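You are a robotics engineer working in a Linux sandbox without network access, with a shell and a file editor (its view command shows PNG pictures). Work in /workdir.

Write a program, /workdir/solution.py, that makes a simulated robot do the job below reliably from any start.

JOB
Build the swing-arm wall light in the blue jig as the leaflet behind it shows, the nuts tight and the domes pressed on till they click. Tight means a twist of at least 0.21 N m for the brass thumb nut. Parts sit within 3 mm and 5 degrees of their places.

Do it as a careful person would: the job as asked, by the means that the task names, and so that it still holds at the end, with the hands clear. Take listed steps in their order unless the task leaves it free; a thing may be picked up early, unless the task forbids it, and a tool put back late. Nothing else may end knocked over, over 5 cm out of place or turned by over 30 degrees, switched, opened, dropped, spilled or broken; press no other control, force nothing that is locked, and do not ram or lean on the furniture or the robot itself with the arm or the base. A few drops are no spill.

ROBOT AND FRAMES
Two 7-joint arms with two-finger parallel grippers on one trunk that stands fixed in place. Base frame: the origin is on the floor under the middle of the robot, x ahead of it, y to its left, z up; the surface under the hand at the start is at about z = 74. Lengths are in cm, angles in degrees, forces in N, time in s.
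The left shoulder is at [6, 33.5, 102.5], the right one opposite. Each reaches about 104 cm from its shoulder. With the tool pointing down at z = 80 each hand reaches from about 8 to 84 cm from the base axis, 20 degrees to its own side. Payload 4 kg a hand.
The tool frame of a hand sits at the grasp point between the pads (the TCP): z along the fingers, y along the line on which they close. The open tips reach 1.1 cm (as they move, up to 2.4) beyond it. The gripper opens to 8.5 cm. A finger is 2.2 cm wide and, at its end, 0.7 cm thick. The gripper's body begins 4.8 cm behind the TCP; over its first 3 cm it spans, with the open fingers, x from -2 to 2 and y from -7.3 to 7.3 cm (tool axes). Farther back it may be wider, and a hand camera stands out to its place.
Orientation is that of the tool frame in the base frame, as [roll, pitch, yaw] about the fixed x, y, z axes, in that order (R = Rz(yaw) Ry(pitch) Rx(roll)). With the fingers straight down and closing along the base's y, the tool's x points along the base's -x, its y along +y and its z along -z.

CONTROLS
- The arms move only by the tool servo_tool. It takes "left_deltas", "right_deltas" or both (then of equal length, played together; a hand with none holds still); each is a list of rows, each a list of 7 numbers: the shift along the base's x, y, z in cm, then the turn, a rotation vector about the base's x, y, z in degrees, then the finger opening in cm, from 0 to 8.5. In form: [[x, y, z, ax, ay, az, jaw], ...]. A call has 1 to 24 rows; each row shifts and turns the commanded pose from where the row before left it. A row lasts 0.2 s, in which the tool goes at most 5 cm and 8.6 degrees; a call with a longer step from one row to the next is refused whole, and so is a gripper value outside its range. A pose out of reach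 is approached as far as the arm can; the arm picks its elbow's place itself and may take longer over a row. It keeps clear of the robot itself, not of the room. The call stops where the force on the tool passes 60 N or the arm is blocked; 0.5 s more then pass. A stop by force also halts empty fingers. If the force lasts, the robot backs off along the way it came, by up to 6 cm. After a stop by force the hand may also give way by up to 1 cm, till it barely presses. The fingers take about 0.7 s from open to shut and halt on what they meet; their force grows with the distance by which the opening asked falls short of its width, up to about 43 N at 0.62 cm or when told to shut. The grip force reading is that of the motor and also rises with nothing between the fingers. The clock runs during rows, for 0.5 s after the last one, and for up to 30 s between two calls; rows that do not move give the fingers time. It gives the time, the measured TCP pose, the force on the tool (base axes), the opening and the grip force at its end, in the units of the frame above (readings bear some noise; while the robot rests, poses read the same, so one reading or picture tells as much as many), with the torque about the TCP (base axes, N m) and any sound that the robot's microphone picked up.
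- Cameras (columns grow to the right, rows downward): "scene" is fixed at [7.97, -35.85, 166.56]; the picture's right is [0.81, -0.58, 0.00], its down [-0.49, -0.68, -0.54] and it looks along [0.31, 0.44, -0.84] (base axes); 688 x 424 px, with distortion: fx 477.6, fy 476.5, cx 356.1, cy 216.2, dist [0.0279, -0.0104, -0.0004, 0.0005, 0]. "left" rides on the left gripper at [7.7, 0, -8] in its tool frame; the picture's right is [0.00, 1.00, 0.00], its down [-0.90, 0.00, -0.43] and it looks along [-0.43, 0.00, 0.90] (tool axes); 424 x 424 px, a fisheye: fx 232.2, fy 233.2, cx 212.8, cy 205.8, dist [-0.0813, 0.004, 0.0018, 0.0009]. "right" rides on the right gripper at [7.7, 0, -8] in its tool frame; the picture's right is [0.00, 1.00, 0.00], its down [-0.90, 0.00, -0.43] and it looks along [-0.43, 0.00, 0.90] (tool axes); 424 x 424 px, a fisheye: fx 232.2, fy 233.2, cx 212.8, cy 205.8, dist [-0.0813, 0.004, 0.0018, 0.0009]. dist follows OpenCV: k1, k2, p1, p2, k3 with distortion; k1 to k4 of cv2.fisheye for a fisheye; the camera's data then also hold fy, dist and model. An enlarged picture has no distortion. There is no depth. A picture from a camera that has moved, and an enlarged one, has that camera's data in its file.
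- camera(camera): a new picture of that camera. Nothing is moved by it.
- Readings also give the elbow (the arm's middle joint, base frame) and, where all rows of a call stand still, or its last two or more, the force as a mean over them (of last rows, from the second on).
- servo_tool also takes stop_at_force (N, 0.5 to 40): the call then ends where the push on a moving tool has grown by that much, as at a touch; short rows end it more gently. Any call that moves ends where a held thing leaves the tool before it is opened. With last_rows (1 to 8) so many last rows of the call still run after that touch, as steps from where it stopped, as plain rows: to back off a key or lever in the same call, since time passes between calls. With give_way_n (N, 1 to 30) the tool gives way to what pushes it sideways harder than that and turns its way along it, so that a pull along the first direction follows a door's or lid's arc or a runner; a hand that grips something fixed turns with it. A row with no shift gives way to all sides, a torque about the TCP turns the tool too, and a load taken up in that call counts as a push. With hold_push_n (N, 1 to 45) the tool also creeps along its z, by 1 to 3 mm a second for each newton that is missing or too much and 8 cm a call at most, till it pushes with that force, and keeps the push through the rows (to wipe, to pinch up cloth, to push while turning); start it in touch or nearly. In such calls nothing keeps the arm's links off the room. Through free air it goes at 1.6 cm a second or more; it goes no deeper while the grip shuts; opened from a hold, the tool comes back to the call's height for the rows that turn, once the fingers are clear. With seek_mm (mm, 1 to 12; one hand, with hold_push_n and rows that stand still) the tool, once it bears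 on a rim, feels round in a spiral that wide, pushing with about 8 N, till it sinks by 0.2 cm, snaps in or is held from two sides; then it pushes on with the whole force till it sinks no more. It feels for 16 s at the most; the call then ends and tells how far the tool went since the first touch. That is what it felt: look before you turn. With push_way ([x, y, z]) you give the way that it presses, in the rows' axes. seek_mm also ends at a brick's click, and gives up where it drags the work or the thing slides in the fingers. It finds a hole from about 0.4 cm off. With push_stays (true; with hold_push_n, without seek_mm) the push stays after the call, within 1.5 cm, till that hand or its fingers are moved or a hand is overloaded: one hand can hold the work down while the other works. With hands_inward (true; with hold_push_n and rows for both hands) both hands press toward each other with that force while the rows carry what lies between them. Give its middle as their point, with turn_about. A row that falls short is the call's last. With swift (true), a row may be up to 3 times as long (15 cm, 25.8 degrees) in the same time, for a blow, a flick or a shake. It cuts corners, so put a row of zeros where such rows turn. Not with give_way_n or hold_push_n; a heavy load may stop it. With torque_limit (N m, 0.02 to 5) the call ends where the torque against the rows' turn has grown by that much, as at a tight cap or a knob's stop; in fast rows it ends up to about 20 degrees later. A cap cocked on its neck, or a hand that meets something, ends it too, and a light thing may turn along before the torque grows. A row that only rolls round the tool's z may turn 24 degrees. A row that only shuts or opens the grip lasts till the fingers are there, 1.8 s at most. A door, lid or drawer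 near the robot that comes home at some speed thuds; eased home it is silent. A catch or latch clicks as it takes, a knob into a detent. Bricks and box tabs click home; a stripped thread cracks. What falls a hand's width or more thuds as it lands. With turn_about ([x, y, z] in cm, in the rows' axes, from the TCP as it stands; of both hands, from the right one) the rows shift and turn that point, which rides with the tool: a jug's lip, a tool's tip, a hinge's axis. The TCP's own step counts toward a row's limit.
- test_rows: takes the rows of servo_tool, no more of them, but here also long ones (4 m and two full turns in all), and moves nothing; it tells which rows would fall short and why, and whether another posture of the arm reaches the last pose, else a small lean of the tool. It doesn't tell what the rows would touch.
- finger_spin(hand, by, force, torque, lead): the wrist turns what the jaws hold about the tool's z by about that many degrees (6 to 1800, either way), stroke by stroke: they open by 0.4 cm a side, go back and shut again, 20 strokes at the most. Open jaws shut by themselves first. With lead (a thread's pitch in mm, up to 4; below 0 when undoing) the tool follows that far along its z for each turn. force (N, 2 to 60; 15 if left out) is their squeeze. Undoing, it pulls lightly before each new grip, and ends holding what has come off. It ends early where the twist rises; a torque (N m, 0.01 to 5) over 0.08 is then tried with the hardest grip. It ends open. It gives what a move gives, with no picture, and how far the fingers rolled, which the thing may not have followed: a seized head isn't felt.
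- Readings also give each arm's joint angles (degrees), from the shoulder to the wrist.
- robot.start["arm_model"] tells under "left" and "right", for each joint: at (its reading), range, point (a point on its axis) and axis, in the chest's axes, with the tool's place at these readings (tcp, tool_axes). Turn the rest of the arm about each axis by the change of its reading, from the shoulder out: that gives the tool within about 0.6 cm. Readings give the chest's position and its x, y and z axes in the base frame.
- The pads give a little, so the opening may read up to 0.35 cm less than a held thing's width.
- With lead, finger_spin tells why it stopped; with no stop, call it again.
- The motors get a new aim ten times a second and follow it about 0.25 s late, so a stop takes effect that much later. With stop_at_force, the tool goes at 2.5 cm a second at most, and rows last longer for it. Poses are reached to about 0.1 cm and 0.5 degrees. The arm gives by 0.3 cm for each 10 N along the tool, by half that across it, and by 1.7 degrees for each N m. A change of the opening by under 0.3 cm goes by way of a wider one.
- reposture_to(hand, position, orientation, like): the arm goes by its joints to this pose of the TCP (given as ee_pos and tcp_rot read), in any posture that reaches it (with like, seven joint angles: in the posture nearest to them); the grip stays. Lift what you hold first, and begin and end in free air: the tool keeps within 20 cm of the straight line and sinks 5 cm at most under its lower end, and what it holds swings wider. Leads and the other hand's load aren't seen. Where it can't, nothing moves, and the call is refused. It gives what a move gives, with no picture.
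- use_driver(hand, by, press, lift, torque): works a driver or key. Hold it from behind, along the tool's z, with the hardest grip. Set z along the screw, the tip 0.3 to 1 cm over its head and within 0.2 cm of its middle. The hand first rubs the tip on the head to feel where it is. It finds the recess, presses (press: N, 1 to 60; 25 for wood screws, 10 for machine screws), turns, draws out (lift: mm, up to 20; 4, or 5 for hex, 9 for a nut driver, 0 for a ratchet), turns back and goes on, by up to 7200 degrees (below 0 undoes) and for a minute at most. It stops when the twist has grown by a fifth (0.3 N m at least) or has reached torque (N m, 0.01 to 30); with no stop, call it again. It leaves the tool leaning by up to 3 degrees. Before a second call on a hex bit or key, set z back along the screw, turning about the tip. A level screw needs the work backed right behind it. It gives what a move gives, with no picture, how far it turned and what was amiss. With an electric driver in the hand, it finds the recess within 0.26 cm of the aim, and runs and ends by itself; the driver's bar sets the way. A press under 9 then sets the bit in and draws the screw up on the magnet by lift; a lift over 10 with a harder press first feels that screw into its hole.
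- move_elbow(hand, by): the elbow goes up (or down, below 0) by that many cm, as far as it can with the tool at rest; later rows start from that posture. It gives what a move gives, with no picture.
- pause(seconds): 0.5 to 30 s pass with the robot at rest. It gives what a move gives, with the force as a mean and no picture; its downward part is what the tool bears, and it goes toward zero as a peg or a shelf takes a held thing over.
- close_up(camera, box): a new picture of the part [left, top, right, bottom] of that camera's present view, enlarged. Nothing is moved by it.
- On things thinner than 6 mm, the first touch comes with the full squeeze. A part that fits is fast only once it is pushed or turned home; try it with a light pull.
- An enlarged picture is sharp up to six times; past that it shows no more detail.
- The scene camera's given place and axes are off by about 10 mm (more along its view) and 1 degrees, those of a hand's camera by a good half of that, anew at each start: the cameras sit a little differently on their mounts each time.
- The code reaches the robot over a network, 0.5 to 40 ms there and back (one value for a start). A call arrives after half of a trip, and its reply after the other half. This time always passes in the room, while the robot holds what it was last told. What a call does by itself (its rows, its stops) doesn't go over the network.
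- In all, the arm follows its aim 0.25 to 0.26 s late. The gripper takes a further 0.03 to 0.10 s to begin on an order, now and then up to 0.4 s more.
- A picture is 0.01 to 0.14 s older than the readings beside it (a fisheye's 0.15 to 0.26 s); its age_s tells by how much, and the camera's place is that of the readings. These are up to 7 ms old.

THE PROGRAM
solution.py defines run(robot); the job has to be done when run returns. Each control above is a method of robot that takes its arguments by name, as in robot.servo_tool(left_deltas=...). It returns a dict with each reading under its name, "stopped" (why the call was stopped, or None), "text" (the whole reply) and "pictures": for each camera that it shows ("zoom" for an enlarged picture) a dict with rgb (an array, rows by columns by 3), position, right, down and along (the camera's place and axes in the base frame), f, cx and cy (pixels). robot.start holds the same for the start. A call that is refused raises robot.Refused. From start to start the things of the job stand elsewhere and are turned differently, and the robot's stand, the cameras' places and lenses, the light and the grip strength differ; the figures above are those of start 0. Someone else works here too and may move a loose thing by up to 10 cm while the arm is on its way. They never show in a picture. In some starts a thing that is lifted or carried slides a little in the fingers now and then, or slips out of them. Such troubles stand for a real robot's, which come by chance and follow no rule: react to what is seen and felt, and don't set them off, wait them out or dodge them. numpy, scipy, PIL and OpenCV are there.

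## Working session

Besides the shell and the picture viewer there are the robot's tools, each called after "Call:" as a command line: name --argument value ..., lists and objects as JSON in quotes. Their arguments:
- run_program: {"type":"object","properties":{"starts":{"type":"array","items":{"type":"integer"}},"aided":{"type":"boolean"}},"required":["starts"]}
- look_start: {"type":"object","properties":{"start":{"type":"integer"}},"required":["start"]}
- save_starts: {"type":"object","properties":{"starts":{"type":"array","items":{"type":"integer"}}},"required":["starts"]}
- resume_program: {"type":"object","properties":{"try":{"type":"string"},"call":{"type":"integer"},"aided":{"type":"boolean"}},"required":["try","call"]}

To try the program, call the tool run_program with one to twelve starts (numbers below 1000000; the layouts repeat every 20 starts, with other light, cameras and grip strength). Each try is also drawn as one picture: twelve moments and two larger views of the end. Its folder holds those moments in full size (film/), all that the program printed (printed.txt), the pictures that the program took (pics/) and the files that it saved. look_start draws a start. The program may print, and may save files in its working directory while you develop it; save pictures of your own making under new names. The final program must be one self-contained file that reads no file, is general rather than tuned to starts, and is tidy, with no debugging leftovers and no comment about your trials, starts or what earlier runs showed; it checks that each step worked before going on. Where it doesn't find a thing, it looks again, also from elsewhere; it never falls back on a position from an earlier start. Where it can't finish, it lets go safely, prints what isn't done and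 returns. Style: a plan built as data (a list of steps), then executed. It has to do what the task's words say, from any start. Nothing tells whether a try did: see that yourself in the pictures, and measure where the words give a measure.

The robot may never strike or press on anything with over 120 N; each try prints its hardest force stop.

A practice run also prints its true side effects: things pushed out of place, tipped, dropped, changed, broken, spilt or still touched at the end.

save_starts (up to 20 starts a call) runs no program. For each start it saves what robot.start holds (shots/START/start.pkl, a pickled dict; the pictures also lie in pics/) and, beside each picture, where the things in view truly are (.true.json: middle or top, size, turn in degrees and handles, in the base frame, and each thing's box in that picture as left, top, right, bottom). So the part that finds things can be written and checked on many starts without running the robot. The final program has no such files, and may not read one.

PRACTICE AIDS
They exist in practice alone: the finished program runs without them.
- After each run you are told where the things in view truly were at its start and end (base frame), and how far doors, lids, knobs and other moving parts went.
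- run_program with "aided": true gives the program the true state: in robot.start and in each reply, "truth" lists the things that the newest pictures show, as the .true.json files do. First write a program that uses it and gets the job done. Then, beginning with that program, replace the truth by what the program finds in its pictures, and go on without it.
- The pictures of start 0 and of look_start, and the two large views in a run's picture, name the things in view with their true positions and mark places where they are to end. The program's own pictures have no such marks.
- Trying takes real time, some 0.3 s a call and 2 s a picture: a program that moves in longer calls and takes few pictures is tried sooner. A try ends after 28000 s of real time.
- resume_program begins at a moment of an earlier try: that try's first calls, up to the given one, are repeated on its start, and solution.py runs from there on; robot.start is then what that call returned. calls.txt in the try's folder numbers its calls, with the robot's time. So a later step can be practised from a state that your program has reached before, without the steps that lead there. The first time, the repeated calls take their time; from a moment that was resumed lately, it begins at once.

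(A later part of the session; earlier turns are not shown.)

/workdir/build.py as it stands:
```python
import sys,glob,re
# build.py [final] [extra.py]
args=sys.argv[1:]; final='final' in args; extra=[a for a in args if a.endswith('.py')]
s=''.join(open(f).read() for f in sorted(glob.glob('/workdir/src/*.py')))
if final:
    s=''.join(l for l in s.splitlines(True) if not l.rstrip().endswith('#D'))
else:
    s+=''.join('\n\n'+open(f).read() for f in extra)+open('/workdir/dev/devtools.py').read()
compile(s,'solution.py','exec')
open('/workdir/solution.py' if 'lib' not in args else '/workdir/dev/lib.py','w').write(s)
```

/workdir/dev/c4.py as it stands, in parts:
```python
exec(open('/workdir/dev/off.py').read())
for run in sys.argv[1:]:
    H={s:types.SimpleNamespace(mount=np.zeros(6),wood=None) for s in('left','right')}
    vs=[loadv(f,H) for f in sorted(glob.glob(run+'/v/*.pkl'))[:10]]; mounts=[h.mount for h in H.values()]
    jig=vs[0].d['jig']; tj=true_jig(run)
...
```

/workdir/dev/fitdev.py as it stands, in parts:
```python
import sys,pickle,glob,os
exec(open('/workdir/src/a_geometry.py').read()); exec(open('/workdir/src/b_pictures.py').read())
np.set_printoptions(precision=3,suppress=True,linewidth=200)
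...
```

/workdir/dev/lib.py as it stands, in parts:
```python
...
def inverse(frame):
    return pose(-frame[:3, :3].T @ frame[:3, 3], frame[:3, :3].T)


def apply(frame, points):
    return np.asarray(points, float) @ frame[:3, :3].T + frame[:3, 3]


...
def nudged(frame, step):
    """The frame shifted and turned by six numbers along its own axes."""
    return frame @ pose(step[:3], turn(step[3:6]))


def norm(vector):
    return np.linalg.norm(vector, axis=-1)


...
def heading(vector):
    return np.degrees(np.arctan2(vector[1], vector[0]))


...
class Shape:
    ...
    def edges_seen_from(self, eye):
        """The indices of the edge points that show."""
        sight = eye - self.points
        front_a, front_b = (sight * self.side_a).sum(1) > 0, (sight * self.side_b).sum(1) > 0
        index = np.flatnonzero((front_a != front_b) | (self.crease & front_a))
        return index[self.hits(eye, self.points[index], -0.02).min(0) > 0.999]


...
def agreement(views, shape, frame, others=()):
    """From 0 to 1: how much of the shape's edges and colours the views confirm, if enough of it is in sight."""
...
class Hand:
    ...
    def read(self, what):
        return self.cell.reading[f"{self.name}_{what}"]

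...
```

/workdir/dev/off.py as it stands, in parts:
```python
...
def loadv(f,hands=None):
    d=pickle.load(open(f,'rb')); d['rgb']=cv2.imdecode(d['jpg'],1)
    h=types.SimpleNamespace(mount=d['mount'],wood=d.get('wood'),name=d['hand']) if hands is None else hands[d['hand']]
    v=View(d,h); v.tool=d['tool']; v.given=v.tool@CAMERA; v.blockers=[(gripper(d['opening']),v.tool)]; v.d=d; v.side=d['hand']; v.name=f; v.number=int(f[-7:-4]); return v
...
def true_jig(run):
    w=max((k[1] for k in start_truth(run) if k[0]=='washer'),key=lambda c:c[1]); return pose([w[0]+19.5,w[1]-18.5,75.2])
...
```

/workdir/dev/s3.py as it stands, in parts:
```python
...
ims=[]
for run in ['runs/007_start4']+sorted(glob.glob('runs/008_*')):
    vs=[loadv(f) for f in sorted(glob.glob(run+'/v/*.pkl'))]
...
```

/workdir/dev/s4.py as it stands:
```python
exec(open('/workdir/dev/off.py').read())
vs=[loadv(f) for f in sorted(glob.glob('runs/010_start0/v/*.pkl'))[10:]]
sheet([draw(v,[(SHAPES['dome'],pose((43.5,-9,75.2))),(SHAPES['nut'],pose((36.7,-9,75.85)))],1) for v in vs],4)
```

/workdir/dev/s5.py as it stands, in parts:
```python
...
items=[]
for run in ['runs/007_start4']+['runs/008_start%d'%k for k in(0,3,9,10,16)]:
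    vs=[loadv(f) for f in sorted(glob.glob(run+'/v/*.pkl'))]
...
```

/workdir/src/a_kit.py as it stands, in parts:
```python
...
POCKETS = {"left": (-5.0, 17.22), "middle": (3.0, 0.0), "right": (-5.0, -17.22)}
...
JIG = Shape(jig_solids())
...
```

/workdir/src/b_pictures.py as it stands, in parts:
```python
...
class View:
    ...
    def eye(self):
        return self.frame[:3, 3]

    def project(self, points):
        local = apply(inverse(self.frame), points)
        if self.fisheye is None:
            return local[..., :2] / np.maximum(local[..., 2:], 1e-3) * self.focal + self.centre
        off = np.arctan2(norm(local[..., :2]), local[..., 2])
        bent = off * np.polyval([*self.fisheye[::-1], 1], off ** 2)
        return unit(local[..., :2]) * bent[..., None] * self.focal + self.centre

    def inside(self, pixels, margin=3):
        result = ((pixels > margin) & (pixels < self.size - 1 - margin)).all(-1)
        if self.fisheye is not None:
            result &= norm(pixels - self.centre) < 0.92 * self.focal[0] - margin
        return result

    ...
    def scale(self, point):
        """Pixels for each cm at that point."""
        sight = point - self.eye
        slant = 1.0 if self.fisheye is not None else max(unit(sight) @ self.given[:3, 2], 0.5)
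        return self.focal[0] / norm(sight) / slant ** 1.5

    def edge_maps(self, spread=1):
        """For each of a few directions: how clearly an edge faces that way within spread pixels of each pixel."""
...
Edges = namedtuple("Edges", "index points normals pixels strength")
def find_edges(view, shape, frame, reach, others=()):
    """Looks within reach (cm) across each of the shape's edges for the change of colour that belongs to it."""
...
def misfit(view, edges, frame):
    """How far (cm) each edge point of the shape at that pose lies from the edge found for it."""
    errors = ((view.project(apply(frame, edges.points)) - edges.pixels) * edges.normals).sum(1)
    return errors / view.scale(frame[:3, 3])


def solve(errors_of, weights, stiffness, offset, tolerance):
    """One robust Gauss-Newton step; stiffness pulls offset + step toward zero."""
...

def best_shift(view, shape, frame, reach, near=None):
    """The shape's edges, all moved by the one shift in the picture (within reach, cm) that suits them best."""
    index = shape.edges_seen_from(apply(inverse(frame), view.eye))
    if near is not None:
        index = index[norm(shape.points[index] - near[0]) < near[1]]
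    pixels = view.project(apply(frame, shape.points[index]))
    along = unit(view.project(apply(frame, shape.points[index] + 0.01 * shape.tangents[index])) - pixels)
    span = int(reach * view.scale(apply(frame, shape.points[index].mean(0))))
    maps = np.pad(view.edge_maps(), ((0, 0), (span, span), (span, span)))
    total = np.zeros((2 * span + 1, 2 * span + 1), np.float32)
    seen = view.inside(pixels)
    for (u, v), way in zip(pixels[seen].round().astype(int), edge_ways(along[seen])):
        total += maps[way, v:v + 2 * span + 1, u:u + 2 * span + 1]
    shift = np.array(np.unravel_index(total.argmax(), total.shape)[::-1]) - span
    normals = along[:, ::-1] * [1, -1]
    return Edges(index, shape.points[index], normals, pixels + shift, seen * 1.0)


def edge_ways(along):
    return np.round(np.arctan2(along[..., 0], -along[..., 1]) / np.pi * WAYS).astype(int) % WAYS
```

View /workdir/view/v.png

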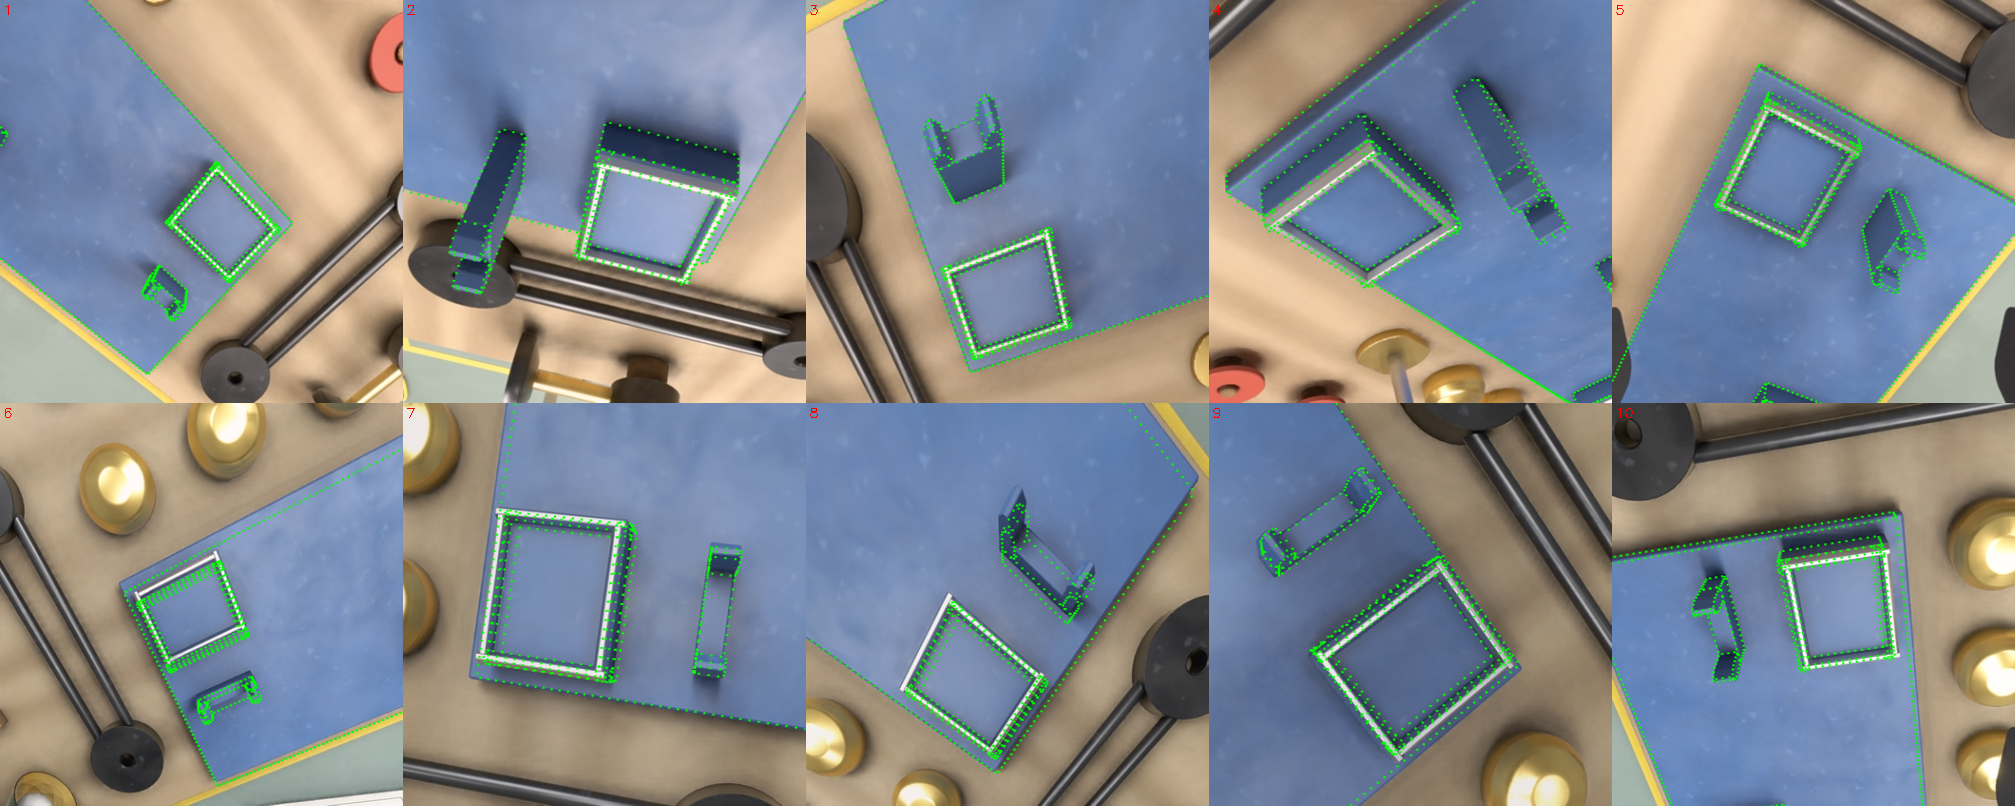

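```bash
cd /workdir; python3 - <<'E'
s=open('src/b_pictures.py').read()
a=s.index("def best_shift"); b=s.index("def edge_ways")
s=s[:a]+'''def match_patch(view, shape, frame, reach, centre, radius):
    """Where that point of the shape shows: the one shift, within reach (cm), that best suits the edges round it."""
    index = shape.edges_seen_from(apply(inverse(frame), view.eye))
    index = index[norm(shape.points[index] - centre) < radius]
    pixels = view.project(apply(frame, shape.points[index]))
    along = view.project(apply(frame, shape.points[index] + 0.01 * shape.tangents[index])) - pixels
    span = int(reach * view.scale(apply(frame, centre)))
    maps = np.pad(view.edge_maps(), ((0, 0), (span, span), (span, span)))
    total = np.zeros((2 * span + 1, 2 * span + 1), np.float32)
    seen = view.inside(pixels)
    for (u, v), way in zip(pixels[seen].round().astype(int), edge_ways(along[seen])):
        total += maps[way, v:v + 2 * span + 1, u:u + 2 * span + 1]
    pixel = view.project(apply(frame, centre)) + np.unravel_index(total.argmax(), total.shape)[::-1] - span
    return Edges([0, 1], np.array([centre, centre]), np.eye(2), np.array([pixel, pixel]), np.full(2, seen.mean()))


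'''+s[b:]
open('src/b_pictures.py','w').write(s)
E
cat > dev/c3.py <<'E'
exec(open('/workdir/dev/off.py').read())
def adjust(views, mounts, frame, edges_of, tol):
    found = [(view, edges) for view in views if (edges := edges_of(view, frame)) is not None]
    before = np.array(mounts)
    def moved(step):
        for mount, value in zip(mounts, before + step[4:].reshape(-1, 6)):
            mount[:] = value
        return nudged(frame, np.r_[step[:3], 0, 0, step[3]])
    def errors(step):
        jig = moved(step)
        return np.concatenate([misfit(view, edges, jig) for view, edges in found])
    weights = np.concatenate([edges.strength * 12 / len(edges.points) for _, edges in found])
    stiffness = np.r_[np.full(4, 0.01), np.tile([4,4,1,4,4,4],2)]
    return moved(solve(errors, weights, stiffness, np.r_[np.zeros(4), before.ravel()], tol))
for run in ['runs/007_start4']+sorted(glob.glob('runs/008_*'))+['runs/010_start0']:
    H={s:types.SimpleNamespace(mount=np.zeros(6),wood=None) for s in('left','right')}
    vs=[loadv(f,H) for f in sorted(glob.glob(run+'/v/*.pkl'))[:10]]; mounts=[h.mount for h in H.values()]
    jig=vs[0].d['jig']; tj=true_jig(run)
    for v in vs: v.near=np.r_[POCKETS[v.side],3.0]+2*X
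    for reach,tol in ((3,1),(2,.5),(1,.2),(1,.1)):
        jig=adjust(vs,mounts,jig,lambda view, jig: match_patch(view, JIG, jig, reach, view.near,5.5),tol)
    print(run[5:],jig[:3,3]-tj[:3,3],'%.2f'%heading(jig[:3,0]),*mounts)
    for reach in (.2,.15,.15,.1,.1,.1,.07,.07,.07,.07):
        jig=adjust(vs,mounts,jig,lambda view, jig: find_edges(view, JIG, jig, reach),reach/2.5)
    for h in H.values(): h.wood=np.array([150,130,100])
    print('           ',jig[:3,3]-tj[:3,3],'%.2f'%heading(jig[:3,0]),*mounts,np.array([agreement([v],JIG,jig) for v in vs]))
E
python3 build.py lib; python3 dev/c3.py
```

```text
007_start4 [0.01 0.01 0.05] 0.01 [-0.57 -0.09  0.01  0.07 -0.45  0.07] [-0.28  0.08 -0.55 -0.1   0.13  0.41]
            [ 0.01  0.02 -0.  ] 0.01 [-0.62 -0.1   0.03  0.06 -0.3   0.18] [-0.24  0.25 -0.53  0.27  0.03  0.22] [0.5  0.41 0.48 0.51 0.63 0.58 0.48 0.5  0.52 0.64]
008_start0 [-0.05  0.01  0.05] 0.12 [-0.28  0.05 -0.65 -0.22  0.01 -0.02] [-0.15  0.46  0.38 -0.61  0.05  0.12]
            [-0.02 -0.    0.02] 0.02 [-0.22 -0.1  -0.7  -0.65 -0.01 -0.33] [-0.17  0.58  0.42 -0.3   0.08  0.07] [0.5  0.43 0.48 0.64 0.67 0.53 0.46 0.49 0.49 0.59]
008_start10 [-0.01 -0.01  0.06] -0.04 [-0.17 -0.1  -0.14  0.11 -0.23  0.19] [-0.32  0.32  0.97 -0.37  0.41  0.49]
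            [ 0.02 -0.   -0.05] -0.02 [-0.12 -0.2  -0.02 -0.01 -0.34  0.26] [-0.36  0.35  1.08 -0.21  0.51  0.53] [0.5  0.36 0.44 0.57 0.57 0.5  0.44 0.49 0.48 0.58]
008_start12 [-0.01 -0.02  0.09] -0.01 [ 0.07  0.12  0.56  0.16 -0.24 -0.12] [ 0.2  -0.15  1.65 -0.22  0.51  0.33]
            [-0.   -0.01 -0.  ] -0.01 [-0.02 -0.03  0.83 -0.04  0.01 -0.01] [ 0.26 -0.15  1.6  -0.23  0.37  0.18] [0.48 0.32 0.47 0.6  0.62 0.51 0.49 0.51 0.44 0.6 ]
008_start16 [-0.01  0.01  0.01] -0.02 [ 0.06  0.17  0.29  0.04  0.25 -0.12] [-0.09 -0.17 -0.09 -0.44  0.6  -0.05]
            [ 0.01  0.01 -0.03] -0.03 [-0.    0.11  0.37 -0.08  0.42 -0.15] [-0.07 -0.15 -0.08 -0.39  0.6  -0.43] [0.48 0.37 0.49 0.64 0.66 0.53 0.47 0.47 0.47 0.7 ]
008_start3 [-0.01  0.03  0.05] -0.02 [-0.28  0.29 -0.08 -0.15 -0.07  0.2 ] [-0.17 -0.37 -0.12  0.15  0.3  -0.07]
            [-0.01  0.05  0.01] 0.02 [-0.33  0.28  0.11 -0.1   0.1   0.2 ] [-0.16 -0.29 -0.16  0.3   0.29 -0.35] [0.54 0.5  0.49 0.47 0.54 0.49 0.51 0.48 0.51 0.62]
008_start5 [ 0.03 -0.01  0.03] -0.01 [-0.21  0.46 -0.73 -0.36  0.07  0.51] [-0.24  0.18  1.1  -0.3   0.04 -0.21]
            [ 0.02 -0.02 -0.03] -0.04 [-0.27  0.46 -0.65 -0.32  0.21  0.74] [-0.2   0.26  1.13 -0.05 -0.07 -0.38] [0.49 0.45 0.47 0.66 0.6  0.54 0.43 0.49 0.49 0.64]
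008_start7 [-0.01  0.01  0.03] -0.01 [-0.28 -0.01 -0.64 -0.07 -0.13  0.15] [ 0.38  0.08 -0.22 -0.43  0.35 -0.1 ]
            [ 0.01  0.04 -0.04] 0.01 [-0.31 -0.1  -0.48 -0.19 -0.01  0.07] [ 0.4   0.16 -0.3  -0.3   0.3  -0.15] [0.56 0.46 0.48 0.53 0.56 0.53 0.47 0.48 0.48 0.61]
008_start9 [-0.02  0.    0.11] 0.08 [ 0.54  0.07  0.21 -0.47 -0.03  0.3 ] [ 0.03 -0.08  0.42  0.   -0.05  0.03]
            [-0.    0.03  0.07] 0.05 [ 0.4  -0.08  0.24 -0.75  0.4   0.17] [ 0.06 -0.04  0.45  0.14 -0.08 -0.3 ] [0.55 0.54 0.48 0.5  0.75 0.49 0.5  0.49 0.45 0.62]
010_start0 [-0.04  0.02  0.03] 0.09 [-0.19  0.09 -0.62 -0.12 -0.15 -0.25] [-0.19  0.5   0.45 -0.46  0.12  0.11]
            [-0.02  0.01 -0.02] 0.02 [-0.24 -0.06 -0.64 -0.53  0.08 -0.39] [-0.16  0.62  0.43 -0.21  0.04  0.1 ] [0.5  0.43 0.49 0.61 0.64 0.52 0.47 0.51 0.49 0.56]
```

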